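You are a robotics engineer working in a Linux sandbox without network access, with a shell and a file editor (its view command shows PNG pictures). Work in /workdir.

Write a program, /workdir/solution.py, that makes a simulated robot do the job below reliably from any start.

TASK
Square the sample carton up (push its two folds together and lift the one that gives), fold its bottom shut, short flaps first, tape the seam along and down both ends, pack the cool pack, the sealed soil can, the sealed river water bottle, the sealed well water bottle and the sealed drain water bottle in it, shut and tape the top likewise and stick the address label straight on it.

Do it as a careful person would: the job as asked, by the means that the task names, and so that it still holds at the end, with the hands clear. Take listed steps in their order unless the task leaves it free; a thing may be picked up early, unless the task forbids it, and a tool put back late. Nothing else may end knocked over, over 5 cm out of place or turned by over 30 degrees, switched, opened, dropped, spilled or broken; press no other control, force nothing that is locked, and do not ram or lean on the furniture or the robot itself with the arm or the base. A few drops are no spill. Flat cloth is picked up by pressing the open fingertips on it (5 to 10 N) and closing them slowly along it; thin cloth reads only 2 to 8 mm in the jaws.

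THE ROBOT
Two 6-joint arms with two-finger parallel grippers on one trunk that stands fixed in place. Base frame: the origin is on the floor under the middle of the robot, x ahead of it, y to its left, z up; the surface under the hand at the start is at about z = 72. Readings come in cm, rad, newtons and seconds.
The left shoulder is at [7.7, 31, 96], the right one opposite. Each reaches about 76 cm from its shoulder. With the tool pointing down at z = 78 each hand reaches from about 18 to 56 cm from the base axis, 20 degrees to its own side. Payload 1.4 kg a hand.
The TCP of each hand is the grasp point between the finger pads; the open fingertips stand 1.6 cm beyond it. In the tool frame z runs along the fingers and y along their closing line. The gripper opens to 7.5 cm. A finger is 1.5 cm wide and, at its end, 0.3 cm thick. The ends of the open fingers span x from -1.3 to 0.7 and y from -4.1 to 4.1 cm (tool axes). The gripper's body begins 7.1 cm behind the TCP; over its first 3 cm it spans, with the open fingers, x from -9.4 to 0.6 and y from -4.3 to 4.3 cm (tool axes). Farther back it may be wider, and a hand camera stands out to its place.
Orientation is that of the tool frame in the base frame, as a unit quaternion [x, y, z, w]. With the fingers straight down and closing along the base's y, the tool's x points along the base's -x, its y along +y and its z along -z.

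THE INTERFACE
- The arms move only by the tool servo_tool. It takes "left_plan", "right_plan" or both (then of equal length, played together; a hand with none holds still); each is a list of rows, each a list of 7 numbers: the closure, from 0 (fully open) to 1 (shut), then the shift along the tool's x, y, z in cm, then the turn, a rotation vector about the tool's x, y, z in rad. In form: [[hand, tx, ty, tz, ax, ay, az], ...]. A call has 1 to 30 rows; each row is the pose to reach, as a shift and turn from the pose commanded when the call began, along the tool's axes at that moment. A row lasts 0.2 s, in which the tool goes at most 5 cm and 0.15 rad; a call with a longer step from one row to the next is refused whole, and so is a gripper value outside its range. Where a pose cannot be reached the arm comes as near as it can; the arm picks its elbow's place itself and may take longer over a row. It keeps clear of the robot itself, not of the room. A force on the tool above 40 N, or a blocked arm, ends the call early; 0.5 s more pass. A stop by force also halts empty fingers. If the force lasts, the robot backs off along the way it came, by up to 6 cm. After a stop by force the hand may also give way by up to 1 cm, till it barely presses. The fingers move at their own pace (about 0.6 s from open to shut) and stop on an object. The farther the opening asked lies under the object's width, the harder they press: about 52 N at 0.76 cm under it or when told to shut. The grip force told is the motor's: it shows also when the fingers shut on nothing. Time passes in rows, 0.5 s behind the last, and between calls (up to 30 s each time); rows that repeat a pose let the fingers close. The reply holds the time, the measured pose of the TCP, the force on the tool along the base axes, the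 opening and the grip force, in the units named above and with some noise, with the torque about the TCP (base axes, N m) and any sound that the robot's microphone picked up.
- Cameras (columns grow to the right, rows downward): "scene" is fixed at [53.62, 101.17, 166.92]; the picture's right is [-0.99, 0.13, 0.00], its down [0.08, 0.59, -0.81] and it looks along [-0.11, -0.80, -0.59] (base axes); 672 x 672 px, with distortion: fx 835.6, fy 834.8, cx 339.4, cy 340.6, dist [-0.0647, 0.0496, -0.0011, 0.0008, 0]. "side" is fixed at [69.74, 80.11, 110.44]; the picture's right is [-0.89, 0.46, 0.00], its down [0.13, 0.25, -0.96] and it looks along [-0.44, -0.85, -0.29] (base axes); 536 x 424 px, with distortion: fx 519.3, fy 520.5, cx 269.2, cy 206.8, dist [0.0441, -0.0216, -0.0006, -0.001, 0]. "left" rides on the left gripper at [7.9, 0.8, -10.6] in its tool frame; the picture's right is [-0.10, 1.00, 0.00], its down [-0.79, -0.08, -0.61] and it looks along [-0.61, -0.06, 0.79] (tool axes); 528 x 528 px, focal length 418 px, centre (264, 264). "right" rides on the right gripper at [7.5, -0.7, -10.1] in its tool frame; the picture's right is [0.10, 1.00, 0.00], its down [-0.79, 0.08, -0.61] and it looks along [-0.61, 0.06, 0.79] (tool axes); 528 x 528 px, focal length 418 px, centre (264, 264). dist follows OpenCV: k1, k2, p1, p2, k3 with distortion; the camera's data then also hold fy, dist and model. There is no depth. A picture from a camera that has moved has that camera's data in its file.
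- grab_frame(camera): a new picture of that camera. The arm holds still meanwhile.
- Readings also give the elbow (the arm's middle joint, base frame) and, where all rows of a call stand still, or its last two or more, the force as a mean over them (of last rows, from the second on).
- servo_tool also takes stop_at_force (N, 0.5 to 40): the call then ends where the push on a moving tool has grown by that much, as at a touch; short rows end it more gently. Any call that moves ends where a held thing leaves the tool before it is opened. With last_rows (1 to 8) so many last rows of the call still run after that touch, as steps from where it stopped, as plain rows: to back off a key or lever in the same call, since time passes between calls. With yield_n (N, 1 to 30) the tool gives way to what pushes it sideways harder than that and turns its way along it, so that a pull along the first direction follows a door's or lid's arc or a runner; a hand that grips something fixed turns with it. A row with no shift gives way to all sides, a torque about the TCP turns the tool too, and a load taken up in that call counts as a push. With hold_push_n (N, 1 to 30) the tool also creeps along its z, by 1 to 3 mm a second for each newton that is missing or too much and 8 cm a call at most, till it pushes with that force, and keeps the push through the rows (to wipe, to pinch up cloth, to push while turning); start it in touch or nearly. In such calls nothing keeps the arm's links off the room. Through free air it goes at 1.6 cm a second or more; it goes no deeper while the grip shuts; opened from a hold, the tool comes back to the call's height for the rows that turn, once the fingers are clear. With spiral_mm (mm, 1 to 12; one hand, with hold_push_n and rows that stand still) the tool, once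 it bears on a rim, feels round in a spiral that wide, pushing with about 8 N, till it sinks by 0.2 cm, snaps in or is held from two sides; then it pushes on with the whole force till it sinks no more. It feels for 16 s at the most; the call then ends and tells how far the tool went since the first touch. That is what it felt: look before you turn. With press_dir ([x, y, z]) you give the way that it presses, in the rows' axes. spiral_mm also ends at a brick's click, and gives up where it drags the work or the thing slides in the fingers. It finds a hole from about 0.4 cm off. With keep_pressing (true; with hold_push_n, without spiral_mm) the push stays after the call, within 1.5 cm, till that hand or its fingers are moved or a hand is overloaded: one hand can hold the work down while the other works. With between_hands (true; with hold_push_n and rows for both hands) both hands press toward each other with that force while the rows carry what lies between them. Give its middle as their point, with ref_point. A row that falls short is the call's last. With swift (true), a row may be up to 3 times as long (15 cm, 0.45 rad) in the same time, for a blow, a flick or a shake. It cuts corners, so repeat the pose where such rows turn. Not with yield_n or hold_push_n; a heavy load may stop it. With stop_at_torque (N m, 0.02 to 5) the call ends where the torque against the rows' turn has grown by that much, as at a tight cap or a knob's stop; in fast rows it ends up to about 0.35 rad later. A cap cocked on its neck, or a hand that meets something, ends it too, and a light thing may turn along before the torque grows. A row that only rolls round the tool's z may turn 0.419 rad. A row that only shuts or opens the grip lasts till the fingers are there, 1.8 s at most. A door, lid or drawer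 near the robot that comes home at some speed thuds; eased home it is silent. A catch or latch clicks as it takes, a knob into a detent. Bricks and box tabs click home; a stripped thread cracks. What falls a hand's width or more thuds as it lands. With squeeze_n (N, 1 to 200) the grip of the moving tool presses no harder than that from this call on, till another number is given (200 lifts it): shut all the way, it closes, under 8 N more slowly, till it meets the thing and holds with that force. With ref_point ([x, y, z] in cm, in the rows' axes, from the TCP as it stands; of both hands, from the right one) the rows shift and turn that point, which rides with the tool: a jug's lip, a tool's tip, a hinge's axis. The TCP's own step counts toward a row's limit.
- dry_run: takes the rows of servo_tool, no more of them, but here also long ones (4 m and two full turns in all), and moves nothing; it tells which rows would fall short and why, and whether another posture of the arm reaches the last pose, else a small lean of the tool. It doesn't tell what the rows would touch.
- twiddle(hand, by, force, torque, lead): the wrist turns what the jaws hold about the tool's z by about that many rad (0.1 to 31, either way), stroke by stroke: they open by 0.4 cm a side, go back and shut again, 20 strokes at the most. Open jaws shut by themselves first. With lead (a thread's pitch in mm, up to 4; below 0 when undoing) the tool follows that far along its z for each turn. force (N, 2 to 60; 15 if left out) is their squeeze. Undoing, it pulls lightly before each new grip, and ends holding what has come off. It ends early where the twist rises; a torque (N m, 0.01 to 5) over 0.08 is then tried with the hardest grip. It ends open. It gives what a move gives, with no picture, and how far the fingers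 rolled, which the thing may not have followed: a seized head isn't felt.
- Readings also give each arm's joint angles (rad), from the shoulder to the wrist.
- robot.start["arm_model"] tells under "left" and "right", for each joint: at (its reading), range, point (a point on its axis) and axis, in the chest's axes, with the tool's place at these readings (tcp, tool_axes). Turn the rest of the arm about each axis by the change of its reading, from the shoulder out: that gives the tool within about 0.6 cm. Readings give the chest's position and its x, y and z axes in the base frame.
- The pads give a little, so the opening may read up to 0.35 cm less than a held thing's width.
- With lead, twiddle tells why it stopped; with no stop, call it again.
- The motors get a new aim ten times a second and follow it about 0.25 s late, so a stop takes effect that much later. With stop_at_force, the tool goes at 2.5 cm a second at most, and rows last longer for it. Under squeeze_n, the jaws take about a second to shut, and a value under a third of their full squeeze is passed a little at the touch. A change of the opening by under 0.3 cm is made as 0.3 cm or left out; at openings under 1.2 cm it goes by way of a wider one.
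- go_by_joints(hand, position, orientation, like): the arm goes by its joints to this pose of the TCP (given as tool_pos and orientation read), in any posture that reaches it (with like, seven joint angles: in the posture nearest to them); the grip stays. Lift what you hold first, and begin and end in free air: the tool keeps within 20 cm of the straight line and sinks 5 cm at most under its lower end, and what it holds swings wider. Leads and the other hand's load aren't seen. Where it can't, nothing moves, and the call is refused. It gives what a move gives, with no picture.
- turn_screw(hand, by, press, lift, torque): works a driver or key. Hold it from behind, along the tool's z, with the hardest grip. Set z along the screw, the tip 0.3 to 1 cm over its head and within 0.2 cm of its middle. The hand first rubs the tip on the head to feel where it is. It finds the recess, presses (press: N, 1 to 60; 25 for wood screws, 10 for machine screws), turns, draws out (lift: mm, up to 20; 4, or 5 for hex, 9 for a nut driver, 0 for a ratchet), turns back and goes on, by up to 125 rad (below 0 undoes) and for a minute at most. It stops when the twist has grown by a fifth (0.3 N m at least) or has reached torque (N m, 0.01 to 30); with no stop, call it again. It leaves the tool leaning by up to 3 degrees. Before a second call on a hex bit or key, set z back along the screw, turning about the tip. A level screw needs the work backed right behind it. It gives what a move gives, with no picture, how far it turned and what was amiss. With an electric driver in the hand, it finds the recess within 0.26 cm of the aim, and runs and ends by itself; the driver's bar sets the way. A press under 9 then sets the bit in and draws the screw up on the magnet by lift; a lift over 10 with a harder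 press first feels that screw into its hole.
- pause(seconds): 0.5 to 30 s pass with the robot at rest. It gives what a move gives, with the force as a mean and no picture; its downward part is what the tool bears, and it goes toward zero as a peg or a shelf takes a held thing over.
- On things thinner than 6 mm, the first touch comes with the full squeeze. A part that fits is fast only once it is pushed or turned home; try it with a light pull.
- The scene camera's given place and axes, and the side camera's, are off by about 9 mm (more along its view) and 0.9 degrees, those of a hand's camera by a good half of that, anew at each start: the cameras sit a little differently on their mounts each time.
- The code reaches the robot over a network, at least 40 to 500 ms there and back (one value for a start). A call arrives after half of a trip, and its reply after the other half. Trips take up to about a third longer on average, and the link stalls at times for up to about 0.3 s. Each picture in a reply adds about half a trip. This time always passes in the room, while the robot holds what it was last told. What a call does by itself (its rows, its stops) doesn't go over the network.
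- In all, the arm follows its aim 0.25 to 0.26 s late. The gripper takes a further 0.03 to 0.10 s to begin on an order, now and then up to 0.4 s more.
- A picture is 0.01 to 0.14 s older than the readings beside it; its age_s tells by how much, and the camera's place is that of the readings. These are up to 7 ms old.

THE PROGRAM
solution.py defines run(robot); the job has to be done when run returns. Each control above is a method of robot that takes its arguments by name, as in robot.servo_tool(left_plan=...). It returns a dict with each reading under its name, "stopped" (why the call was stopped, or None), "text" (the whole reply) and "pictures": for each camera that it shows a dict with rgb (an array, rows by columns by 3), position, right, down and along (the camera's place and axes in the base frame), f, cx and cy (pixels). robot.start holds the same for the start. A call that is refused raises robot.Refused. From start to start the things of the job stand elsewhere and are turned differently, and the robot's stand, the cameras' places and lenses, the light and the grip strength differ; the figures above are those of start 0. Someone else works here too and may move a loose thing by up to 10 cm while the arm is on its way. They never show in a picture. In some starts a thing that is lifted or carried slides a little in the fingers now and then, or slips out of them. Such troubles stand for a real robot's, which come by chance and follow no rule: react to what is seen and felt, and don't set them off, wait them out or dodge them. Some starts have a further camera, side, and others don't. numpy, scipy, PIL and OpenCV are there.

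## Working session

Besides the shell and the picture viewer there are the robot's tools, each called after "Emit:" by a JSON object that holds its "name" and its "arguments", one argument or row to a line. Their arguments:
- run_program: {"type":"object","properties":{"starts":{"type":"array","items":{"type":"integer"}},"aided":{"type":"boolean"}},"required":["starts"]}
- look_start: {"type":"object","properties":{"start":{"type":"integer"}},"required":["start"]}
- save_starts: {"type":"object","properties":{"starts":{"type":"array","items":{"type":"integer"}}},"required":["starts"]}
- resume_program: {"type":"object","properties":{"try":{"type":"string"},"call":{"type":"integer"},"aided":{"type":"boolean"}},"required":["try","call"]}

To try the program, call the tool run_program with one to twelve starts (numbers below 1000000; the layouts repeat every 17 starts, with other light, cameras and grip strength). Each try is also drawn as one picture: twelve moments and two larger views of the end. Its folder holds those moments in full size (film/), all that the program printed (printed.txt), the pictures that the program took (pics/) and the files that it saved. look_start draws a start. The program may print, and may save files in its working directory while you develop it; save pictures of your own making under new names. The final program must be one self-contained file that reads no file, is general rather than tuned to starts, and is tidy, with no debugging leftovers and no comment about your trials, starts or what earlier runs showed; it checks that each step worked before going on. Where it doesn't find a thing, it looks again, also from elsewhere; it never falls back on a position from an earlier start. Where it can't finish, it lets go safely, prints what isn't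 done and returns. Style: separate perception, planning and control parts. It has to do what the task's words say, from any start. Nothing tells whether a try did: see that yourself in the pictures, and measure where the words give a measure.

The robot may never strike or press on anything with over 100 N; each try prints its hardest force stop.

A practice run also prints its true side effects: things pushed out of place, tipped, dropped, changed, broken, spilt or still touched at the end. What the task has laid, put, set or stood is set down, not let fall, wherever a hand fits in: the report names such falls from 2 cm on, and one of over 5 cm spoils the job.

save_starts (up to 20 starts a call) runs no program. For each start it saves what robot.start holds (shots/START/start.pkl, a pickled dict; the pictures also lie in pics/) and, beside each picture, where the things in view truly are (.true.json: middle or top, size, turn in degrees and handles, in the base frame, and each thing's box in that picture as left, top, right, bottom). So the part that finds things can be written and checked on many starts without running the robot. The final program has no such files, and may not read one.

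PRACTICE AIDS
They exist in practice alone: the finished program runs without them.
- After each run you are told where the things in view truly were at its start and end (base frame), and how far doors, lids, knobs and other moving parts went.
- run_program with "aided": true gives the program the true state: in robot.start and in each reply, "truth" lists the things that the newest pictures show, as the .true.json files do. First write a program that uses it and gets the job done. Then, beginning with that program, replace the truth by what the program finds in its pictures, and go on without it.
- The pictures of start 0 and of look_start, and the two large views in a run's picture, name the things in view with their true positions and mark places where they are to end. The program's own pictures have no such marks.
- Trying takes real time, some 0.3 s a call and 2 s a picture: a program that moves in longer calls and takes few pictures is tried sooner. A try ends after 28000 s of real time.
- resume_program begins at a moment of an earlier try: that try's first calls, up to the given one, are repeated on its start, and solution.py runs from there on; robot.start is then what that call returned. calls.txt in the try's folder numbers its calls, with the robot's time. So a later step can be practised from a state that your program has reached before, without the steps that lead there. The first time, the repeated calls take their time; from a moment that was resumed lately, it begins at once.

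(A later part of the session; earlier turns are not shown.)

```bash
cd /workdir; cat src/f_motions.py
```

```text
# ---- the hands' motions

HOME = Place()
PAD = np.array([0.0, 0.0, 0.8])          # between the pads, near the fingertips


class Motion:
    """A step of one hand. way(subject, *style) gives its targets; the styles come best first.

    An awkward style counts as having little room, so it is used only where no other will do.
    """

    def __init__(self, hand, way, *choices, awkward=lambda *style: False):
        self.hand, self.way, self.styles = hand, way, list(itertools.product(*choices))
        self.most_room = np.array([0.8 if awkward(*style) else 9.0 for style in self.styles])

    def rate(self, arm, subject, solids, frames=(HOME,), work=(), **conditions):
        """For each frame by which the subject may be moved: the best style and the room along its way."""
        ways = [self.way(subject, *style) for style in self.styles]
        pos, rot, gap = (np.array([[getattr(target, part) for target in way] for way in ways])
                         for part in ('pos', 'rot', 'gap'))
        rooms = np.tile(1.5 + room_at_work(pos, rot, gap, work).min(-1) if work else self.most_room, (len(frames), 1))
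        fit = rooms[0] > min(1.5, rooms.max() - 0.5) if work else rooms[0] > 0
        origins = np.array([frame.origin for frame in frames])[:, None, None]
        axes = np.array([frame.rot for frame in frames])[:, None, None]
        for batch in np.array_split(np.arange(len(frames)), min(len(frames), 1 + len(frames) * pos.size // 30000)):
            poses = origins[batch] + apply(axes[batch], pos[fit] - HOME.origin), axes[batch] @ rot[fit]
            cells = np.ix_(batch, fit)
            rooms[cells] = np.minimum(rooms[cells], ease(arm, *poses, gap[fit], solids, **conditions).min(-1))
        best = (np.minimum(rooms, 3) - 0.4 * np.linspace(0, 1, len(ways)) - 99 * ~fit).argmax(-1)
        return [self.styles[index] for index in best], rooms[np.arange(len(frames)), best]

    def sweep(self, subject, style):
        """The spheres of the hand along its way."""
        centres = np.vstack([hand_spheres(target.pos, target.rot, target.gap) for target in self.way(subject, *style)])
        return np.c_[centres, np.resize(HAND[:, 3], len(centres))]


def finger(side, gap):
    """The end of one open finger, in the tool frame."""
    return TIP + side * gap / 2 * Y


# Squaring up. The subject is the flat carton's place.

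def stop_fold(flat, dip, head):
    return [Target.tip(flat.at(FLAT_ENDS[0] + u, 0, height), flat.aim(head, dip, head / 2 - 90), 0)
            for u, height in ((-2.4, 4), (-1.6, 0))]


def fold_arc(flat, angle, radius):
    return flat.at(HALF_LENGTH + radius * cos(angle), 0, radius * sin(angle))


def prising(flat, angle, rot):
    """The fingertips on the lifted fold, pushing it toward the other fold as hard as the creases need."""
    point = fold_arc(flat, angle, 15.9) + 0.4 * Z
    force = np.interp(angle, (10, 22, 38, 60, 110), (16, 13, 10, 6.5, 4))
    return Target.tip(point, rot).pushing(force * unit(flat.at(FLAT_ENDS[0]) - point))


def lift_fold(flat, dip, head):
    points = [flat.at(FLAT_ENDS[1] + 2, 0, height) for height in (4, 0)]
    points += [fold_arc(flat, angle, 15.8) for angle in (0, 55, 110)] + [fold_arc(flat, 40, 21)]
    return [Target.tip(point, flat.aim(180 - head, dip, 90 - head / 2), 0) for point in points]


STOP_FOLD = Motion(LEFT, stop_fold, (46, 52, 60), (15, 0, 30, 42, -20, -35), awkward=lambda dip, head: dip > 55)
LIFT_FOLD = Motion(RIGHT, lift_fold, (46, 52, 60), (15, 0, 30, 42, 55, 68), awkward=lambda dip, head: max(dip, head) > 54)

# Standing up. The fingers fork the upper wall's flap, the lower one lifts it, then both pinch it.

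FORK_DEPTH = 3.8


def raised_flap(box, tilt, dip, skew, roll):
    """The hand at the flap while the tube is tipped up about its far end."""
    rise, reach = 2 * HALF_WIDTH * sin(box.shear), 2 * FLAT_SIDE - FORK_DEPTH
    point = box.place.at(1.4 * HALF_WIDTH * cos(box.shear), FLAT_SIDE - reach * cos(tilt) + rise * sin(tilt),
                         reach * sin(tilt) + rise * cos(tilt))
    gap = 0.9 + 1.15 * FORK_DEPTH * sin(max(0, dip - tilt))
    rot = turn(box.place.u, -dip) @ box.place.aim(90 + skew, 0, roll)
    return Target.tip(point, rot, gap, finger(-np.sign(roll), gap))


def fork_flap(box, dip, skew, roll):
    hooked = raised_flap(box, 0, dip, skew, roll)
    under = hooked.opened(hooked.gap + 2.2).shifted(-0.5 * Z)
    outside = under.shifted(-(FORK_DEPTH + 2) * box.place.v)
    return [outside.raised(7), outside, under] + [raised_flap(box, tilt, max(dip, tilt), skew, roll)
                                                  for tilt in (0, 12, 24, 36, 48)]


def lying_like(box):
    """The lying tube that would become this standing one if it were tipped up on the spot."""
    foot = box.place.world(-HALF_WIDTH * heading(box.shear))
    return Box(Place(*foot[:2], box.place.yaw).moved(v=-FLAT_SIDE), box.shear, lying=True)


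def carry_stages(lying, standing):
    """The tube's places and tilts while it is brought, still leaning, to where it shall stand."""
    goal = lying_like(standing).place
    return [(lying.at(lying.place.toward(goal, share).moved(v=-back)), tilt)
            for share, back, tilt in ((0, 0, 48), (0.2, 2, 48), (0.5, 2, 58), (0.8, 1, 70), (1, 0, 78))]


def carry_tube(lying, standing, skew, roll):
    return [raised_flap(box, tilt, tilt, skew, roll).opened(0) for box, tilt in carry_stages(lying, standing)]


FORK_STYLES = (35, 48, 60), (0, 25, -25), (90, -90)
FORK_FLAP = {hand: Motion(hand, fork_flap, *FORK_STYLES) for hand in HANDS}

# Folding. The subject is the standing box.

END = {LEFT: LEFT_END, RIGHT: RIGHT_END}
OUTWARD = {LEFT: -1, RIGHT: 1}


def pinch_end(box, hand):
    """A short flap between the fingers. The two hands stand askew, so that a push squares the tube."""
    place, sign = box.place, OUTWARD[hand]
    point = place.at(sign * HALF_LENGTH, 0, box.top + 5.4) + (2 * sign - 1) * heading(place.yaw + box.shear)
    return Target.tip(point, place.aim(box.shear, 52), 0)


def in_fork(box, angle):
    """The left hand's outer finger on its short flap, whose edge stays between the fingers, and the way to push."""
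    point, push = box.on_flap(LEFT_END, angle, 6.1, 3, 0.2)
    gap, tilt = np.interp(angle, (10, 22, 34, 46), (0, 2.5, 3.5, 3.8)), np.interp(angle, (22, 70), (0, 15))
    return Target.tip(point, turn(box.place.v, -tilt) @ box.place.aim(90, 53), gap, finger(1, gap)), push


def on_short_flap(box, hand, angle, head, roll, radius=6.2):
    """The shut fingertips on a short flap, and the way to push."""
    point, push = box.on_flap(END[hand], angle, radius, proud=0.5)
    rot = box.place.aim(END[hand] + 180 - OUTWARD[hand] * head, np.interp(angle, (0, 90, 110), (48, 66, 72)), roll)
    return Target.tip(point, rot, 0), push


def fold_short(hand):
    return lambda box, head, roll: [on_short_flap(box, hand, angle, head, roll)[0] for angle in (-20, 45, 108)]


def back_wall(hand):
    def way(box, head, dip, roll):
        sign = OUTWARD[hand]
        rot = box.place.aim(END[hand] + 180 - sign * head, dip, roll)
        return [Target.tip(box.place.at(sign * (HALF_LENGTH + off), 0, box.top - 2.2 + up), rot, 0)
                for off, up in ((4, 2), (0.5, 0))]
    return way


FOLD_SHORT = {hand: Motion(hand, fold_short(hand), (0, 20, 40, 55, 70), (0, 30, -30, 60, -60)) for hand in HANDS}
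BACK_WALL = {hand: Motion(hand, back_wall(hand), (0, 25, 50, 70), (28, 40, 55), (0, 60, -60)) for hand in HANDS}

SKI = np.array([-4.95, 0, -1.2])         # the middle of the fingers' slanted edge


def ski(box, head, lean):
    """The fingers' slanted edge comes down across both short flaps."""
    rot = turn(box.place.u, lean) @ box.place.aim(head, 90 + 31.6)
    return [Target.tip(box.place.at(0, -2.6, box.top + height), rot, 0, SKI) for height in (10, -0.7)]


def on_long_flap(box, side, angle, dip=10, inward=2.5):
    """The hand that pinches a long flap at its left end and turns with it."""
    sign = 1 if side == FAR_SIDE else -1
    point = box.on_flap(side, angle, 5.8, sign * (HALF_LENGTH - 0.35 - inward))[0]
    return Target.tip(point, turn(box.place.u, sign * angle) @ box.place.aim(0, dip), 0)


def roll_long(side):
    return lambda box, dip: [on_long_flap(box, side, 0, dip, -3).opened(4.5)] + [
        on_long_flap(box, side, angle, dip) for angle in (0, 40, 75 if box.on_flaps else 60)]


def over_long_flap(box, side, angle, u, rot, gap=0.0):
    point, push = box.on_flap(side, angle, 5.9, -u if side == FAR_SIDE else u, 0.5)
    return Target.tip(point, rot, gap, finger(1, gap)), push


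def shut_long(side, u):
    return lambda box, head, dip: [over_long_flap(box, side, angle, u, box.place.aim(head, dip))[0]
                                   for angle in (15, 90)]


SKI_ON = Motion(RIGHT, ski, (0, 180), (0, 8, 15))
ROLL_LONG = {side: Motion(LEFT, roll_long(side), (12, 20, 28)) for side in (FAR_SIDE, NEAR_SIDE)}
SHUT_LONG = {LEFT: Motion(LEFT, shut_long(FAR_SIDE, -5), (0,), (35, 45)),
             RIGHT: Motion(RIGHT, shut_long(NEAR_SIDE, 1), (135, 110, 90), (45, 60))}



def reach_in(box):
    """The farthest poses for packing."""
    return [Target.tip(box.place.at(u, 0, height + lift), box.place.aim(0, dip), 5)
            for u, height, dip in ((0, 1, 90), (-9.2, 6.8, 100)) for lift in (0, 19)]


REACH_IN = Motion(RIGHT, reach_in)

# Taping, from the right end to the left.

GUN_GRIP = Target([-5.2, -1.7, -0.6], aim(0, 75, 180), 4.4)         # in the gun's frame
HANDLE_WIDTH, BLADE_WAY = 2.2, 137
# Holds for sliding the gun on the table: by the handle, or by the roller with the blade between the fingers.
GUN_HOLDS = [Target(GUN_GRIP.pos, aim(head, dip, roll), HANDLE_WIDTH + 2.2)
             for dip in (90, 75, 60) for head in (0, 180) for roll in (0, 180)] + [
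    Target.tip(ROLLER + 1.7 * heading(BLADE_WAY) - 0.2 * Z, aim(BLADE_WAY, dip, 180), 2 * ROLLER_RADIUS + 2.2)
    for dip in (110, 100, 90, 80, 70)]
TAPE_DOWN, START_LEAN, END_LEAN, CUT_LEAN = 5.0, 10, 55, 34
END_U = HALF_LENGTH + BOARD / 2
ROLLER_U = END_U + ROLLER_RADIUS
HANDOVER_U = 3.5                         # from here on the tape holds the flaps


def in_hand(grip, points):
    return (points - grip.pos) @ grip.rot


HELD_ROLLER = in_hand(GUN_GRIP, ROLLER)
HELD_GUN = Load(4.0, in_hand(GUN_GRIP, 2.5 * X), np.c_[in_hand(GUN_GRIP, GUN_SPHERES[:, :3]), GUN_SPHERES[:, 3]])


def on_gun(place, hold):
    return Target(place.world(hold.pos + GUN_MID * Z), place.rot @ hold.rot, hold.gap)


def roller_at(box, u, height, force=ZERO, lean=None):
    """The hand when the roller's middle is here, over the seam; the handle leans the way it goes."""
    lean = np.interp(u, (-END_U + 2, HANDOVER_U), (END_LEAN, START_LEAN)) if lean is None else lean
    axes = box.place.rot @ np.array([sin(lean) * X - cos(lean) * Z, cos(lean) * X + sin(lean) * Z, -Y]).T
    target = Target.tip(box.place.at(u, 0, box.top + height), axes @ GUN_GRIP.rot, 0, HELD_ROLLER)
    return target.pushing(box.place.rot @ force, at=HELD_ROLLER)


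def tape_seam(box):
    return [roller_at(box, *stop) for stop in (
        (ROLLER_U + 3, -TAPE_DOWN), (ROLLER_U, 4), (HANDOVER_U, 1), (-4, 1), (-ROLLER_U, 2), (-ROLLER_U - 1, -TAPE_DOWN),
        (-ROLLER_U - 3, -TAPE_DOWN, ZERO, CUT_LEAN))]


def taping_spheres(arm, box):
    """The right arm and the gun on their way beyond the handover."""
    way = tape_seam(box)[2:]
    pos, rot = np.array([target.pos for target in way]), np.array([target.rot for target in way])
    gun = pos[:, None] + HELD_GUN.spheres[:, :3] @ np.swapaxes(rot, -1, -2)
    centres = np.concatenate([arm.spheres(arm.solve(pos, rot)[0], HANDLE_WIDTH), gun], 1)
    return centres.reshape(-1, 3), np.tile(np.r_[RADII, HELD_GUN.spheres[:, 3]], len(way))


def pin_down(box, u, head, dip, roll):
    return [Target.tip(box.place.at(u, 6.2, box.top + height), box.place.aim(head, dip, roll), 0) for height in (4, 0)]


TAPE_SEAM = Motion(RIGHT, tape_seam)
PIN_DOWN = Motion(LEFT, pin_down, (-2, -5), (-35, -20, -50), (35, 26), (0, -40, 40))

# Turning over, between two fingertips on the left wall and one on the right wall.

DRIVE_GAP = 5.5


def drive(axis, twist, dip):
    """The left hand at a point of the left wall, turned about the box's length."""
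    return Target.tip(axis.at(-HALF_LENGTH - 0.5), turn(axis.u, twist) @ axis.aim(0, dip), DRIVE_GAP)


def drive_turn(box, dip, middle):
    return [drive(box.place, middle + twist, dip).raised(height)
            for twist, height in ((-45, 8.3), (45, 6.5), (0, 15.5))]


def pivot(box, head, dip, roll):
    rot = box.place.aim(180 - head, dip, roll)
    return [Target.tip(box.place.at(HALF_LENGTH + off, 0, height), rot, 0)
            for off, height in ((3, 12), (0.5, 6.5), (0.5, 15.5))]


DRIVE = Motion(LEFT, drive_turn, (25, 30, 35), (0, 10, -10))
PIVOT = Motion(RIGHT, pivot, (20, 35, 50, 65), (30, 45, 55), (0, 30, 60, 90))
```

```bash
cd /workdir; cat src/c_control.py; cat dev/devrun.py
```

```text
# =====================================================================================================
# Control
# =====================================================================================================

CREEP = 0.25                             # cm in a row: slow enough to touch hard things gently


class Stopped(Setback):
    """The robot ended a move early."""


class Load:
    """What a hand holds: its weight, its centre and covering spheres, in the tool frame."""

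    def __init__(self, weight=0.0, centre=ZERO, spheres=np.zeros((0, 4))):
        self.weight, self.centre, self.spheres = weight, centre, spheres

    def wrench(self, rot):
        force = self.weight * Z + 0 * rot[..., 0]
        return np.concatenate([force, np.cross(rot @ self.centre / 100, force)], -1)


class Hands:
    """Moves both hands to true poses, allowing for the arms' offsets, softness and friction."""

    ROW_SHIFT, ROW_TURN, CALL_ROWS = 4.5, 0.14, 30

    def __init__(self, robot):
        self.robot, self.reading = robot, robot.start
        self.arms = {hand: Arm(hand) for hand in HANDS}
        self.loads = {hand: Load() for hand in HANDS}
        self.drag = {hand: np.zeros(6) for hand in HANDS}       # -1..1: which way each joint last moved
        self.droop = {hand: np.zeros(6) for hand in HANDS}      # how far the joints rest off their command
        self.command = {hand: self.read_pose(hand) for hand in HANDS}
        self.targets = {hand: Target(*self.command[hand], FULL_GAP) for hand in HANDS}
        self.sounds = ''

    def call(self, name, **arguments):
        try:
            reply = getattr(self.robot, name)(**arguments)
        except self.robot.Refused as refusal:
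            raise Setback(f'{name} was refused: {refusal}') from None
        if 'left_tool_pos' in reply:
            self.reading = reply
        self.sounds += reply['text']
        return reply

    # ---- readings

    def read_pose(self, hand):
        rot = Rotation.from_quat(self.reading[hand + '_orientation']).as_matrix()
        return np.array(self.reading[hand + '_tool_pos'], float), rot

    def read_joints(self, hand):
        return self.arms[hand].solve(*self.read_pose(hand))[0]

    def wrench(self, hand):
        target = self.targets[hand]
        return target.wrench + self.loads[hand].wrench(target.rot)

    def joints(self, hand):
        q = self.read_joints(hand)
        return q + self.arms[hand].bending(q, self.wrench(hand), self.drag[hand])

    def pose(self, hand):
        """Where the hand truly is."""
        return Target(*self.arms[hand].pose(self.joints(hand)), self.gap(hand))

    def gap(self, hand):
        return float(self.reading[hand + '_finger_gap'])

    def lag(self, hand, offset=TIP):
        """How far a point of the tool has stayed off its target."""
        return self.pose(hand).point(offset) - self.targets[hand].point(offset)

    def spheres(self, hand):
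        """Centres and radii that cover an arm and its load."""
        pose, held = self.pose(hand), self.loads[hand].spheres
        centres = self.arms[hand].spheres(self.joints(hand), self.gap(hand))
        return np.vstack([centres, pose.pos + held[:, :3] @ pose.rot.T]), np.r_[RADII, held[:, 3]]

    def heard(self, word):
        return word in self.sounds

    # ---- moves

    def adopt(self, hand):
        """Take the present pose as the hand's target."""
        pose = self.pose(hand)
        self.targets[hand] = Target(pose.pos, pose.rot, self.targets[hand].gap)

    def move(self, speed=2.0, turn_rate=7.0, ramp=1.0, rest=1, options=None, **ways):
        """Go straight through each hand's way points, the hands in step.

        speed, turn_rate and ramp bound the cm, degrees and newtons of change in one row.
        """
        ways = {hand: way if isinstance(way, list) else [way] for hand, way in ways.items()}
        now = {hand: self.targets[hand] for hand in ways}
        paths = {hand: [] for hand in ways}
        for index in range(max(map(len, ways.values()))):
            ahead, rows = {}, 1
            for hand, way in ways.items():
                a, b = now[hand], way[min(index, len(way) - 1)]
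                ahead[hand] = b if b.gap is not None else b.opened(a.gap)
                rows = max(rows, norm(b.pos - a.pos) / speed, norm(b.wrench[:3] - a.wrench[:3]) / ramp,
                           math.degrees(norm(to_rotvec(a.rot.T @ b.rot))) / turn_rate)
            rows = math.ceil(rows - 1e-6)
            for hand in ways:
                paths[hand] += [now[hand].toward(ahead[hand], (row + 1) / rows) for row in range(rows)]
            now = ahead
        self.play({hand: path + path[-1:] * rest for hand, path in paths.items()}, options)

    def follow(self, hand, postures, gap, pace=1.0):
        """Go through postures, straight in joint space."""
        arm, path, self.droop[hand] = self.arms[hand], [], np.zeros(6)
        for a, b in zip(postures, postures[1:]):
            line = arm.pose(np.linspace(a, b, 8))[0]
            rows = math.ceil(max(np.abs(b - a).max() / 0.11, norm(np.diff(line, axis=0)).sum() / 3.5, 1) / pace)
            path += [Target(*arm.pose(a + (b - a) * min(1, row / rows)), gap) for row in range(1, rows + 2)]
        self.play({hand: path + path[-1:]})

    def grip(self, hand, gap, rest=2, **options):
        self.play({hand: [self.targets[hand].opened(gap)] * (1 + rest)}, options)

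    def relax(self, *hands):
        """Let the hands' push fade."""
        self.move(**{hand: self.targets[hand].slack() for hand in hands})

    def settle(self, *hands, within=0.5):
        """In free air: learn how far the joints rest off their targets and make up for it."""
        off = [hand for hand in hands if norm(self.lag(hand)) > within]
        for hand in off:
            target = self.targets[hand]
            error = self.arms[hand].solve(target.pos, target.rot)[0] - self.joints(hand)
            self.droop[hand] = np.clip(self.droop[hand] + 0.6 * error, -0.03, 0.03)
        if off:
            self.move(**{hand: self.targets[hand] for hand in off})

    def skim(self, hand, start, way):
        """Go a level way in short steps, keeping the height closely, till something holds the hand back."""
        trim = 0.0
        for distance in np.arange(0, norm(way), 0.6):
            self.move(CREEP, **{hand: start.shifted(distance * unit(way) + trim * Z)})
            if self.lag(hand) @ unit(way) < -0.7:
                return
            trim -= 0.7 * (self.lag(hand)[2] + trim)
        raise Setback('nothing was felt')

    def commands(self, hand, path):
        """The poses to ask for so that the soft arm comes to the path's targets."""
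        arm, path = self.arms[hand], [self.targets[hand]] + path
        rots = np.array([target.rot for target in path])
        q = arm.solve(np.array([target.pos for target in path]), rots)[0]
        wrench = np.array([target.wrench for target in path]) + self.loads[hand].wrench(rots)
        drags = [self.drag[hand]]
        for step in np.diff(q, axis=0):
            drags.append(np.clip(drags[-1] + step / math.radians(0.4), -1, 1))
        self.drag[hand], drags = drags[-1], np.array(drags)
        q += arm.torques(q, wrench) / STIFFNESS + STICTION * drags + self.droop[hand] - arm.bending(q, wrench, drags)
        return list(zip(*arm.pose(np.clip(q[1:], JOINT_LOW + 0.01, JOINT_HIGH - 0.01))))

    def play(self, paths, options=None):
        """Send each hand's targets as rows; a row is split where its command would step too far."""
        wanted = {hand: self.commands(hand, path) for hand, path in paths.items()}
        now, rows = {hand: self.command[hand] for hand in paths}, []
        for index in range(len(next(iter(paths.values())))):
            steps = {hand: (wanted[hand][index][0] - pos, to_rotvec(rot.T @ wanted[hand][index][1]))
                     for hand, (pos, rot) in now.items()}
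            parts = math.ceil(max(1, *(max(norm(shift) / self.ROW_SHIFT, norm(twist) / self.ROW_TURN)
                                       for shift, twist in steps.values())))
            for share in np.arange(1, parts + 1) / parts:
                rows.append({hand: (pos + share * steps[hand][0], rot @ from_rotvec(share * steps[hand][1]),
                                    paths[hand][index]) for hand, (pos, rot) in now.items()})
            now = {hand: wanted[hand][index] for hand in paths}
        for first in range(0, len(rows), self.CALL_ROWS):
            self.send(rows[first:first + self.CALL_ROWS], options or {})

    def send(self, rows, options):
        plans = {}
        for hand in rows[0]:
            origin, axes = self.command[hand]
            plans[hand + '_plan'] = [
                [float(np.clip(1 - target.gap / FULL_GAP, 0, 1)), *((pos - origin) @ axes).tolist(),
                 *to_rotvec(axes.T @ rot).tolist()] for pos, rot, target in (row[hand] for row in rows)]
        reply = self.call('servo_tool', **plans, **options)
        for hand, (pos, rot, target) in rows[-1].items():
            self.command[hand], self.targets[hand] = (pos, rot), target
        trouble = reply['stopped'] or next((key for key in reply if 'out of reach' in key), None)
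        if trouble:
            for hand in rows[-1]:
                self.command[hand] = self.read_pose(hand)
                self.adopt(hand)
            raise Stopped(trouble)


"""dev harness: logging, checkpoints, truth. dev/todo.py: RESUME=(try,call) or None; main(job)"""
import sys,os,glob,pickle,shutil,traceback,time
import sol
from sol import *
np.set_printoptions(precision=1,suppress=True,linewidth=200)
class S: n=0; truth={}; last={}; job=None; free=[]; pics=False; watch=False; shown={}; at=np.zeros(5)
short=lambda n:n.replace('sample ','').replace('sealed ','').replace('red ','').replace('carton leaflet','leaflet')
def note(r):
    if 'truth' in r: S.last={short(x['name']):x for x in r['truth']}; S.truth.update(S.last)
f=lambda v,n=1:','.join(f'{x:.{n}f}' for x in v)
def where():
    fr=[x for x in traceback.extract_stack() if x.filename.endswith(('sol.py','todo.py')) and x.name not in ('call','send','play','move','follow','grip','take','relax','settle','travel','main','<lambda>')]
    return f'{fr[-1].name}:{fr[-1].lineno}' if fr else 'todo'
_call,_send=Hands.call,Hands.send
def call(s,name,**k):
    S.n+=1; r=_call(s,name,**k); note(r); S.reply=r
    if name=='grab_frame' and S.pics: print(f'#{S.n} pic',k['camera'],where())
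    return r
def send(s,rows,opt):
    err=''
    try: _send(s,rows,opt)
    except Stopped as e: err='STOP '+str(e)[:90]; raise
    finally:
        out=[]
        for h,(_,_,g) in rows[-1].items():
            p=s.pose(h); out.append(f"{h[0].upper()} {f(g.point(),0)} e{f(p.point()-g.point())} a{np.degrees(norm(to_rotvec(p.rot@g.rot.T))):.0f} g{s.gap(h):.1f}"+(f' F{f(g.wrench[:3],0)}' if g.wrench.any() else ''))
            if not g.wrench.any() and not s.loads[h].weight and not err: S.free.append((h,s.arms[h].solve(*s.command[h])[0],s.read_joints(h),s.drag[h].copy(),where()))
        x=[l[:110] for l in S.reply['text'].split('\n') if not l.startswith(('t:','stops so far','stopped in','left_','right_','chest','left joints allow','right joints allow'))]
        print(f'#{S.n}',where(),' | '.join(out),err,*x)
        if S.watch and 'carton' in S.last: flaps(True)
Hands.call,Hands.send=call,send
mark=lambda r:[r['t']/20,*r['left_tool_pos'],*r['right_tool_pos'],*r['left_orientation'],*r['right_orientation']]
def lookup(r):
    best=(9e9,)
    for p in sorted(glob.glob('/workdir/runs/*/state/index.txt')):
        for l in open(p):
            n,*m=map(float,l.split()); d=norm(np.array(m)-mark(r))
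            if d<best[0]+.002: best=d,p.replace('index.txt',f'{int(n)}.pkl'),int(n)
    print('resume',best); return best[1:]
def checkpoint(tag=''):
    os.makedirs('state',exist_ok=True); h=S.job.hands; r,h.robot=h.robot,None; h.reading={k:v for k,v in h.reading.items() if k!='pictures'}
    pickle.dump((S.job.__dict__,S.truth,S.last),open(f'state/{S.n}.pkl','wb')); h.robot=r
    open('state/index.txt','a').write(' '.join(map(str,[S.n,*mark(h.reading)]))+'\n'); print(f'== checkpoint {S.n} {tag} t={h.reading["t"]:.0f}')
def snap(cam='scene'): S.job.hands.call('grab_frame',camera=cam)
def say(*a): print(*a); print(*a,file=S.out)
def off(thing):
    x=S.truth.get(thing.name)
    if x is None or thing.place is None: return np.full(3,np.nan)
    d=thing.place.numbers-[*x['centre'][:2],x['yaw']]; return np.r_[d[:2],wrap(d[2],thing.period) if thing.period else 0]
def flaps(news=False):
    c=S.truth['carton']; s=f"   T {c['centre']} yaw {c['yaw']:.0f} tilt {c['tilt']}{'' if 'carton' in S.last else ' (old)'} |"
    for k,x in sorted(S.last.items()):
        if 'now' in x and k.startswith('carton'):
            w=k.split()[1:]; key=w[0][0].upper()+w[1][0]
            if not news or abs(S.shown.get(key,0)-x['now'])>1.5: s+=' '+key+f"={x['now']:.0f}"; S.shown[key]=x['now']
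    now=np.r_[c['centre'],c['yaw']/4,c['tilt']/4]
    if not news or not s.endswith('|') or norm(now-S.at)>.35: print(s); S.at=now
def run(robot):
    for n in ('todo','sol'): shutil.copy(f'/workdir/dev/{n}.py',f'{n}_copy.py')
    S.out=sys.stdout; sys.stdout=open('log.txt','w',buffering=1)
    import todo
    try:
        cls=getattr(sol,'Job',Worker)
        if robot.start.get('t',1)>0.01:
            p,n=lookup(robot.start); d,S.truth,S.last=pickle.load(open(p,'rb'))
            S.job=cls.__new__(cls); S.job.__dict__.update(d); S.job.hands.robot=robot; S.n=n
        else: S.job=cls(robot); note(robot.start)
        todo.main(S.job)
    except Exception:
        say('ABORT',''.join(traceback.format_exception(*sys.exc_info())[-3:])[-600:])
        try: snap()
        except Exception: pass
    finally:
        checkpoint('end'); pickle.dump(S.free,open('free.pkl','wb')); sys.stdout=S.out
def true_box(box):
    T=S.truth; c={k:np.array(T['carton'+k]['centre']) if 'carton'+k in S.last else None for k in ('',' back wall',' left wall',' right wall')}
    f,b,l,r=c.values(); yaw=T['carton']['yaw']
    if box.lying:
        sh=[x['now'] for k,x in S.last.items() if k in('carton left wall','carton right wall')]
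        return np.array([*T['carton']['centre'][:2],yaw,sh[0] if sh else np.nan,0,0,0,0])
    mid=(f+b)/2 if f is not None and b is not None else (l+r)/2 if l is not None and r is not None else np.full(3,np.nan)
    yaw=box.place.yaw+wrap(yaw-box.place.yaw,180); sh=[x['now'] for k,x in S.last.items() if k in('carton left wall','carton right wall')]
    s=(bearing(b-f)-yaw)%180 if f is not None and b is not None else np.nan
    end='bottom' if box.on_flaps else 'top'; names=('right','back','left','front') if box.on_flaps else ('right','front','left','back')
    return np.array([*mid[:2],yaw,s]+[S.last.get(f'carton {n} {end} flap',{}).get('now',np.nan) for n in names])
def boxerr(tag=''):
    b=S.job.world.carton; t=true_box(b); print('   box',tag,b.numbers,'err',b.numbers-t,S.job.scores.get('box'))
```

```bash
cd /workdir; cat dev/lq; grep -n "" runs/077_start0/log.txt | sed -n '/checkpoint 132/,$p' | cut -c1-230 | head -60; ls runs/077_start0 runs/077_start0/pics | head -60
```

```text
#!/bin/bash
# quiet log: hide uneventful single-hand moves
grep -v "^#[^|]*e-\?0\.[0-9],-\?0\.[0-9],-\?0\.[0-9] a[0-3] g[0-9.]* $" /workdir/runs/$1/log.txt | cut -c1-${3:-190} | tail -${2:-100}
49:== checkpoint 132 square t=344
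50:#133 approach:2109 R 30,-16,91 e0.2,0.1,0.0 a1 g6.9 
51:#136 stand_up:2424 R 48,-12,96 e0.0,0.4,-0.1 a1 g2.3 
52:   T [44.1, -4.7, 80.7] yaw -75 tilt 43 | Bw=130 Lw=50 Rw=50
53:#137 stand_up:2424 R 50,-12,97 e0.1,0.3,-0.1 a1 g1.7 
54:   T [44.7, -4.6, 81.4] yaw -74 tilt 47 |
55:#138 stand_up:2425 R 50,-12,97 e0.5,0.4,0.1 a1 g0.3 
56:   T [44.2, -4.2, 81.9] yaw -75 tilt 50 | Bb=-7 Bw=132 Lw=48 Rw=48
57:#139 stand_up:2428 R 44,-13,96 e1.8,-0.3,2.6 a6 g0.3 
58:   T [36.5, -12.2, 83.9] yaw -61 tilt 61 | Bb=-10 Bw=125 Lw=55 Rw=55
59:#140 stand_up:2429 R 44,-13,96 e0.8,0.1,0.5 a2 g2.0 
60:   T [36.9, -12.8, 83.0] yaw -59 tilt 57 | Bb=-1 Bw=121 Lw=59 Rw=59
61:#141 stand_up:2431 R 48,-11,102 e-0.1,0.3,-0.2 a1 g3.5 
62:   T [39.6, -12.7, 83.3] yaw -58 tilt 59 | Bw=116 Lw=64 Rw=64
63:#143 look_at:2136 R 29,-15,108 e0.1,-0.1,0.0 a1 g7.5 
64:   T [31.3, -22.2, 72.2] yaw -72 tilt 0 | Bw=128 Lw=52
65:#144 look_at:2136 R 23,-17,113 e0.1,0.0,0.0 a1 g7.5 
66:#146 look_at:2136 L 27,5,117 e0.2,-0.3,-0.7 a1 g7.5 
67:#148 look_at:2136 R 27,-14,114 e0.2,0.1,-0.1 a1 g7.5 
68:#150 look_at:2136 L 32,6,119 e0.5,-0.3,-1.1 a3 g7.5 
69:ABORT   File "/workdir/dev/todo.py", line 18, in stand
70:    def stand(): j.stand_up(); j.find_box(15,8); boxerr()
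71:                               ~~~~~~~~~~^^^^^^
72:  File "/workdir/dev/sol.py", line 2245, in find_box
73:    raise Setback('the carton is not to be seen as expected')
74:sol.Setback: the carton is not to be seen as expected
75:
76:== checkpoint 152 end t=392
runs/077_start0:
calls.txt
film
film.png
free.pkl
log.txt
pics
printed.txt
sol_copy.py
solution.py
state
todo_copy.py

runs/077_start0/pics:
125_scene.json
125_scene.png
128_scene.json
128_scene.png
129_left.json
129_left.png
130_right.json
130_right.png
136_scene.json
136_scene.png
138_right.json
138_right.png
142_scene.json
142_scene.png
143_left.json
143_left.png
144_right.json
144_right.png
165_scene.json
165_scene.png
167_right.json
167_right.png
169_scene.json
169_scene.png
170_right.json
170_right.png
178_scene.json
178_scene.png
181_right.json
181_right.png
183_left.json
183_left.png
186_right.json
186_right.png
188_left.json
188_left.png
189_scene.json
189_scene.png
```

```bash
cd /workdir; grep -n "" runs/065_start0/log.txt | grep -B12 -A22 "stand_up" | cut -c1-230 | head -60; cat src/b_things.py
```

```text
60:   T [40.0, -3.1, 72.2] yaw -76 tilt 0 | Bw=141 Lw=39 Rw=39
61:#101 square_up:2305 R 41,-10,87 e-0.4,-0.1,-0.7 a1 g0.0 F-1,3,-3 
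62:   T [41.2, -5.7, 72.9] yaw -75 tilt 3 | Bw=57 Lw=123 Rw=123
63:#102 square_up:2307 R 46,-30,85 e-0.0,-0.2,-0.0 a0 g0.0 
64:   T [40.7, -3.4, 72.2] yaw -76 tilt 0 | Bw=129 Lw=51 Rw=51
65:#103 square_up:2308 L 36,11,84 e-0.1,-0.0,-0.2 a0 g0.0 | R 47,-33,91 e2.7,-0.9,-0.9 a8 g0.0 
66:   T [40.5, -3.6, 72.2] yaw -75 tilt 0 |
67:#105 look_at:2033 R 36,-26,107 e-0.2,0.2,0.0 a0 g7.5 
68:   box  [ 39.9  -3.9 -75.4  49.6   3.3   2.2  -0.1   1.1] err [-0.6 -0.3 -0.4 -0.6  3.3  2.2 -0.1  1.1] (np.float64(0.9817073170731707), 2)
69:== checkpoint 106 square t=268
70:#107 approach:2006 R 28,-15,93 e-0.1,-0.0,-0.1 a0 g6.9 
71:#108 approach:2006 R 29,-14,92 e-0.1,-0.1,-0.0 a0 g6.9 
72:#111 stand_up:2319 R 48,-9,97 e-0.3,-0.2,-0.3 a1 g2.2 
73:   T [43.7, -2.8, 81.0] yaw -75 tilt 44 |
74:#112 stand_up:2319 R 50,-9,97 e-0.2,0.0,-0.2 a0 g1.9 
75:   T [44.3, -2.6, 81.8] yaw -76 tilt 49 |
76:#113 stand_up:2320 R 50,-9,97 e0.1,0.1,0.1 a1 g0.3 
77:   T [43.9, -2.4, 82.1] yaw -74 tilt 51 | Bb=-6 Bw=131 Lw=49 Rw=49
78:#114 stand_up:2323 R 42,-18,97 e0.6,0.2,0.4 a2 g0.3 
79:   T [33.5, -10.2, 84.4] yaw -75 tilt 71 | Bb=-3 Bw=140 Lw=40 Rw=40
80:#115 stand_up:2324 R 42,-18,97 e0.1,-0.0,0.1 a0 g2.0 
81:   T [33.1, -10.3, 84.3] yaw -75 tilt 70 | Bb=-0 Bw=134 Lw=46 Rw=46
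82:#116 stand_up:2326 R 46,-17,102 e0.1,0.0,-0.1 a0 g3.5 
83:   T [39.6, -8.4, 85.1] yaw -78 tilt 90 | Bw=128 Lw=52 Rw=52
84:#118 look_at:2033 R 30,-24,117 e-0.1,-0.0,-0.0 a0 g7.5 
85:#119 look_at:2033 R 29,-24,118 e-0.1,-0.1,0.0 a0 g7.5 
86:   box  [ 46.6 -12.2 -79.6  53.4   2.5   2.3   3.7  -0.9] err [-0.4 -0.4 -1.6  0.   2.5  1.6  3.3 -1. ] (np.float64(0.9438943894389439), 2)
87:== checkpoint 120 stand t=307
88:#121 approach:2006 L 42,1,102 e-0.2,-0.1,-0.1 a0 g5.0 
89:#122 approach:2006 R 50,-24,102 e0.0,-0.1,0.1 a0 g5.0 
90:#126 hold_square:2334 L 42,1,96 e-0.0,-0.2,0.0 a1 g5.0 | R 50,-24,96 e-0.1,-0.2,-0.4 a1 g5.0 
91:   T [39.3, -8.4, 85.1] yaw -78 tilt 89 | Bw=124 Lw=56 Rw=56
92:#127 hold_square:2335 L 42,1,96 e-0.1,-0.1,-0.2 a1 g0.2 | R 50,-24,96 e-0.1,-0.3,-0.4 a1 g0.3 
93:   T [39.7, -9.0, 85.1] yaw -81 tilt 90 |
94:#128 hold_square:2340 L 34,-5,96 e0.3,-0.3,0.2 a1 g0.2 | R 44,-27,96 e0.4,0.0,0.2 a1 g0.3 
95:   T [33.3, -18.5, 85.4] yaw -77 tilt 89 | Bw=85 Lw=95 Rw=95
96:   box  [ 40.  -16.  -76.   90.    2.5   2.3   3.7  -0.9] err [-1.1  0.1  1.  -4.   2.9  1.6  3.5  0.3] [-0.1  0.3  0.6  0.   0.   0.   0.   0. ]
97:== checkpoint 129 hold t=330
98:#130 bend:2360 L 34,-6,96 e0.1,-0.1,-0.0 a1 g0.2 F0,-2,-0 | R 44,-27,96 e0.2,-0.4,0.1 a1 g0.3 F-0,1,0 
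99:   T [33.0, -18.7, 85.4] yaw -78 tilt 90 | Bw=88 Lw=92 Rw=92
100:#131 bend:2360 L 35,-9,96 e-0.1,0.4,0.2 a1 g2.6 F1,-3,-1 | R 44,-27,96 e0.3,-0.1,0.1 a1 g0.3 F-1,2,0 
101:   T [32.8, -18.4, 85.4] yaw -77 tilt 90 | Lb=13
102:#132 bend:2360 L 35,-10,95 e-0.1,0.2,0.3 a1 g3.5 F1,-4,-3 | R 44,-27,96 e0.3,-0.1,0.1 a1 g0.3 F-1,3,0 
103:   T [32.8, -18.5, 85.4] yaw -76 tilt 90 | Lb=29
104:#133 bend:2360 L 36,-11,94 e-0.0,-0.2,-0.0 a0 g3.9 F1,-4,-4 | R 44,-27,96 e0.3,-0.1,0.0 a1 g0.3 F-1,3,0 
# =====================================================================================================
# Models of the things
# =====================================================================================================

# Classes of pixels. HIDDEN is whatever the robot covers or the picture doesn't hold.
PLAIN, TABLE, CARD, RED, GREEN, BLUE, AZURE, DARK, PALE, HIDDEN = range(10)
SEEN, DULL = frozenset(range(HIDDEN)), frozenset((PLAIN, DARK))
CORNERS = grid(*[(-1, 1)] * 3)


def cuboid(us, vs, heights):
    return grid(us, vs, heights)


def drum(u, v, radius, heights):
    rim = radius * heading(np.arange(0, 360, 22.5)) + [u, v, 0]
    return np.vstack([rim + height * Z for height in heights])


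def patch(us, vs, height, step=2.0):
    return grid(*(np.linspace(*span, 1 + math.ceil(np.ptp(span) / step)) for span in (us, vs)), [height])


def ring(u, v, radii, height):
    return np.vstack([radius * heading(np.arange(0, 360, 45) + 22.5 * i) + [u, v, height]
                      for i, radius in enumerate(radii)])


def border(us, vs, height, step=3.0):
    return np.vstack([patch(us, (v, v), height, step) for v in vs] + [patch((u, u), vs, height, step) for u in us])


class Thing:
    """A rigid thing on the table.

    pattern: groups of (points, the classes seen there), by which it is searched for.
    outlines: (convex pieces, their classes, the classes beside them), by which it is measured.
    blocks: (u range, v range, heights, rounding) that it fills.
    period: the turn that brings it onto itself; 0 if it is round.
    """

    def __init__(self, name, pattern, outlines, blocks, period):
        self.name, self.pattern, self.outlines, self.blocks, self.period = name, pattern, outlines, blocks, period
        self.radius = max(math.hypot(np.abs(us).max(), np.abs(vs).max()) + extra for us, vs, _, extra in blocks)
        self.place = None

    def solids(self, place=None):
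        return [Solid.on(place or self.place, *block) for block in self.blocks]


class Item(Thing):
    """A thing to pack; the fingertips take it `grip_height` over its foot, where it is `width` wide."""

    def __init__(self, name, pattern, outlines, block, period, width, grip_height, weight):
        super().__init__(name, pattern, outlines, [block], period)
        self.width, self.grip_height, self.weight = width, grip_height, weight
        self.height, self.reach = block[2][1], max(0, block[0][1] - width / 2)


def make_bottle(name, colour):
    pattern = [(ring(0, 0, (0.5, 1.0), 7.2), {colour}), (ring(0, 0, (2.9, 3.4), 7.2), SEEN - {colour})]
    outlines = [([drum(0, 0, 1.53, (6.15, 7.6))], {colour}, SEEN - {colour, DARK})]
    return Item(name, pattern, outlines, ((0, 0), (0, 0), (0, 7.6), 1.95), 0, 3.0, 6.1, 0.8)


def make_can():
    pattern = [(ring(0, 0, (0.8, 1.5, 2.1), 3.2), {PALE}), (ring(0, 0, (4.0, 4.6), 3.2), {TABLE})]
    outlines = [([drum(0, 0, 2.7, (0, 3.2))], SEEN - {TABLE}, {TABLE})]
    return Item('soil can', pattern, outlines, ((0, 0), (0, 0), (0, 3.2), 2.7), 0, 5.4, 1.0, 1.0)


def make_cool_pack():
    pattern = [(patch((-4, 4), (-1.9, 1.9), 2.4, 1.3), {AZURE}),
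               (border((-6.2, 6.2), (-3.9, 3.9), 2.0), SEEN - {AZURE})]
    outlines = [([cuboid((-4.7, 4.7), (-2.3, 2.3), (0, 2.4)), cuboid((-4.9, 4.9), (-2.6, 2.6), (0.5, 1.9))],
                 {AZURE}, {TABLE})]
    return Item('cool pack', pattern, outlines, ((-5.8, 5.8), (-2.6, 2.6), (0, 2.4), 0), 180, 5.2, 0.5, 1.3)


class Table:
    """The table top. A wall stands behind it, and other furniture may stand at its sides."""

    def __init__(self, place, half):
        self.place, self.half = place, half

    def inset(self, points):
        """How far points lie within the top's edges."""
        return (self.half - np.abs(self.place.local(points)[..., :2])).min(-1)

    def surroundings(self):
        depth, width = self.half
        return [Solid.on(self.place, (depth + 3, depth + 60), (-200, 200), (-70, 150))] + [
            Solid.on(self.place, (8 - depth, depth + 3), (side * (width + 9), side * (width + 90)), (-70, 14))
            for side in (-1, 1)]


class Leaflet(Thing):
    """The instruction card; it faces along -v and leans back."""

    WIDTH, FOOT, HEIGHT, LEAN = 21.0, 9.65, 26.5, 30

    def __init__(self):
        def face(us, height):
            v = height * sin(self.LEAN) / cos(self.LEAN) - self.FOOT
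            return patch(us, (v, v), height, 4.0)

        across = -self.WIDTH, self.WIDTH
        pattern = [(face((-19, 19), height), {PALE, CARD, PLAIN}) for height in (2.0, 10.0, 20.0)] + [
            (patch((-19, 19), (-11.5, -11.5), 0.0, 4.0), {TABLE}),
            (np.vstack([patch((u, u), (-10, 2), 0.0, 3.0) for u in (-23, 23)]), {TABLE})]
        pieces = [np.vstack([face(across, height)[[0, -1]] for height in (0, self.HEIGHT)]),
                  cuboid(across, (-self.FOOT, self.FOOT), (0.2,))]
        super().__init__('leaflet', pattern, [(pieces, {PALE, PLAIN}, {TABLE})],
                         [(across, (-self.FOOT, self.FOOT), (0, 0.4), 0), (across, (2, 7), (0, 19), 0)], 360)

    def solids(self, place=None):
        place, slope = place or self.place, self.HEIGHT / cos(self.LEAN) / 2
        rot = place.rot @ spin(0, math.radians(-self.LEAN))
        face = Solid(place.at(0, -self.FOOT) + rot @ [0, 0.3, slope], [self.WIDTH, 0.3, slope], rot)
        return super().solids(place) + [face]


LABEL_HEIGHT, LABEL_LENGTH = 7.5, 11.4


def make_feeder():
    """The feeder, placed by its label: the label's free end points along -v."""
    pattern = [(patch((-3, 3), (-5, 3), LABEL_HEIGHT), {PALE}),
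               (patch((-3, 3), (4.7, 4.7), LABEL_HEIGHT), {BLUE, AZURE}),
               (np.vstack([patch((u, u), (0, 7), LABEL_HEIGHT) for u in (-4.9, 4.9)]), DULL),
               (patch((-3, 3), (7.2, 7.2), LABEL_HEIGHT), DULL)]
    outlines = [([cuboid((-3.8, 3.8), (-5.7, 5.7), (LABEL_HEIGHT,))], {PALE, BLUE, AZURE}, DULL | {TABLE})]
    return Thing('address label', pattern, outlines, [((-6, 6), (-3.3, 8.5), (0, 7.5), 0)], 360)


GUN_MID = 2.9                                                       # height of the lying gun's middle plane
ROLLER, ROLL = np.array([14.15, -5.05, 0.0]), np.array([3.3, 0.9, 0.0])
ROLLER_RADIUS = 1.2
GUN_SPHERES = np.array(
    [[u, -1.7, 0, 1.9] for u in (-14, -11, -8, -5)]
    + [[*(ROLL + 3.2 * heading(angle) + side * Z), 2.3] for angle in range(0, 360, 45) for side in (-1, 1)]
    + [[u, v, side, 1.5] for u, v in (ROLLER[:2], (12.8, -3.2), (10.5, -3)) for side in (-1.6, 1.6)])


def make_gun():
    """The tape gun on its side; u runs from the handle to the head."""
    pattern = [(ring(*ROLL[:2], (1.5, 3.0), 5.3), {RED}), (ring(*ROLL[:2], (4.5, 4.7), 5.3), {CARD}),
               (patch((-14, -4.5), (-1.7, -1.7), 4.2, 1.0), {RED}), (ring(*ROLLER[:2], (0.5,), 5.0), DULL),
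               (np.vstack([ring(*ROLLER[:2], (2.6,), 4.0)[[0, 6, 7]], ring(*ROLL[:2], (7.0,), 4.0)[1:4]]), {TABLE})]
    outlines = [([drum(*ROLL[:2], 3.75, (5.3,))], {RED}, {CARD}),
                ([cuboid((-15.2, -3.5), (-2.7, -0.7), (1.5, 4.3))], {RED}, {TABLE}),
                ([drum(*ROLL[:2], 5.35, (0.5, 5.3))], {CARD}, {TABLE}),
                ([drum(*ROLLER[:2], ROLLER_RADIUS, (0.4, 5.4))], DULL, {TABLE, PALE})]
    blocks = [((-15.4, -2), (-2.8, -0.6), (0, 4.5), 0), ((3.3, 3.3), (0.9, 0.9), (0, 5.8), 5.35),
              ((8, 15.4), (-6.3, -1.5), (0, 5.6), 0)]
    return Thing('tape gun', pattern, outlines, blocks, 360)


HALF_LENGTH, HALF_WIDTH, BOARD = 11.7, 8.18, 0.36                   # of the walls' middle planes
FLAP, LONG_HINGE, SHORT_HINGE = 8.05, 5.07, 4.7                     # hinges: from the walls' middle
FLAT_ENDS, FLAT_SIDE = (-11.55, 27.6), LONG_HINGE + FLAP


def make_flat_carton():
    """The flat carton, placed by its lower long wall: folds at u = FLAT_ENDS, bottom flaps along -v."""
    inner = (FLAT_ENDS[0] + 1.5, FLAT_ENDS[1] - 1.5), (1.5 - FLAT_SIDE, FLAT_SIDE - 1.5)
    outer = (FLAT_ENDS[0] - 1.5, FLAT_ENDS[1] + 1.5), (-1.5 - FLAT_SIDE, FLAT_SIDE + 1.5)
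    pattern = [(border(*inner, 1.0, 4.0), {CARD}), (border(*outer, 0.5, 4.0), SEEN - {CARD})]
    pieces = [cuboid(FLAT_ENDS, (-LONG_HINGE, LONG_HINGE), (0, 0.7)),
              cuboid((-11.3, 11.3), (-FLAT_SIDE, FLAT_SIDE), (0, 0.36)),
              cuboid((4.7, 27.3), (-FLAT_SIDE, FLAT_SIDE), (0.9, 1.25)),
              cuboid((-11.3, 27.3), (-12.75, 12.75), (0.4, 0.8))]
    blocks = [(FLAT_ENDS, (-FLAT_SIDE, FLAT_SIDE), (0, 1.3), 0)]
    return Thing('carton', pattern, [(pieces, {CARD}, {TABLE, PLAIN, PALE})], blocks, 360)


RIGHT_END, FAR_SIDE, LEFT_END, NEAR_SIDE = SIDES = (0, 90, 180, 270)        # the walls, by the way they face


def panel(middle, along, normal, rise, low, high):
    """A sheet of board that reaches `along` to both sides and from low to high in the direction `rise`."""
    return Solid(middle + (low + high) / 2 * rise, [norm(along), BOARD / 2, (high - low) / 2],
                 np.array([unit(along), normal, rise]).T)


class Box:
    """The opened carton. It lies on a long wall, stands on its lower flaps or stands on its shut bottom."""

    name = 'carton'

    def __init__(self, place, shear, lying=False, on_flaps=True):
        self.place, self.shear, self.lying, self.on_flaps = place, shear, lying, on_flaps
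        self.angles = dict.fromkeys(SIDES, 0.0)                     # of the upper flaps; 90 is shut

    @property
    def middle(self):
        """The height of the walls' middle."""
        return FLAT_SIDE if self.on_flaps else LONG_HINGE + BOARD / 2

    @property
    def top(self):
        """The height of the upper face when it is shut."""
        return self.middle + LONG_HINGE + BOARD / 2

    @property
    def numbers(self):
        return np.array([*self.place.numbers, self.shear, *self.angles.values()])

    def like(self, numbers):
        box = Box(Place(*numbers[:3]), numbers[3], self.lying, self.on_flaps)
        box.angles = dict(zip(SIDES, numbers[4:]))
        return box

    def at(self, place=None, shear=None, angles=None):
        return self.like([*(place or self.place).numbers, shear or self.shear, *(angles or self.angles.values())])

    def upright(self):
        return Box(self.place, self.shear, on_flaps=False)

    def panels(self):
        """The walls, with the lower flaps, and the upper flaps."""
        a, b, panels = HALF_LENGTH * X, HALF_WIDTH * heading(self.shear), []
        for side, middle, along in zip(SIDES, (a, b, -a, -b), (b, -a, -b, a)):
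            hinge, out, angle = LONG_HINGE if side % 180 else SHORT_HINGE, np.cross(unit(along), Z), self.angles[side]
            panels += [panel(middle, along, out, Z, -hinge - (FLAP if self.on_flaps else BOARD / 2), hinge),
                       panel(middle + hinge * Z, along - 0.35 * unit(along), cos(angle) * out + sin(angle) * Z,
                             cos(angle) * Z - sin(angle) * out, 0, FLAP)]
        if not self.on_flaps:
            panels.append(panel(-LONG_HINGE * Z, a, Z, Y, -HALF_WIDTH, HALF_WIDTH))
        rot = self.place.rot @ spin(0, math.pi / 2 * self.lying)
        centre = self.place.origin + (rot @ b + BOARD / 2 * Z if self.lying else self.middle * Z)
        return [Solid(centre + rot @ solid.centre, solid.half, rot @ solid.rot) for solid in panels]

    def pieces(self):
        return [solid.centre + (CORNERS * solid.half) @ solid.rot.T for solid in self.panels()]

    def solids(self):
        corners = self.place.local(np.vstack(self.pieces()))
        return [Solid.on(self.place, *np.c_[corners.min(0), corners.max(0)])]

    def on_flap(self, side, angle, radius, along=0.0, proud=0.0):
        """A point on an upper flap at this angle, and the way that folds the flap further."""
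        out = heading(self.place.yaw + side)
        half, hinge = (HALF_WIDTH, LONG_HINGE) if side % 180 else (HALF_LENGTH, SHORT_HINGE)
        push = -cos(angle) * out - sin(angle) * Z
        return (self.place.at(0, 0, self.middle + hinge) + half * out + along * np.cross(Z, out)
                + radius * (cos(angle) * Z - sin(angle) * out) - proud * push), push
```

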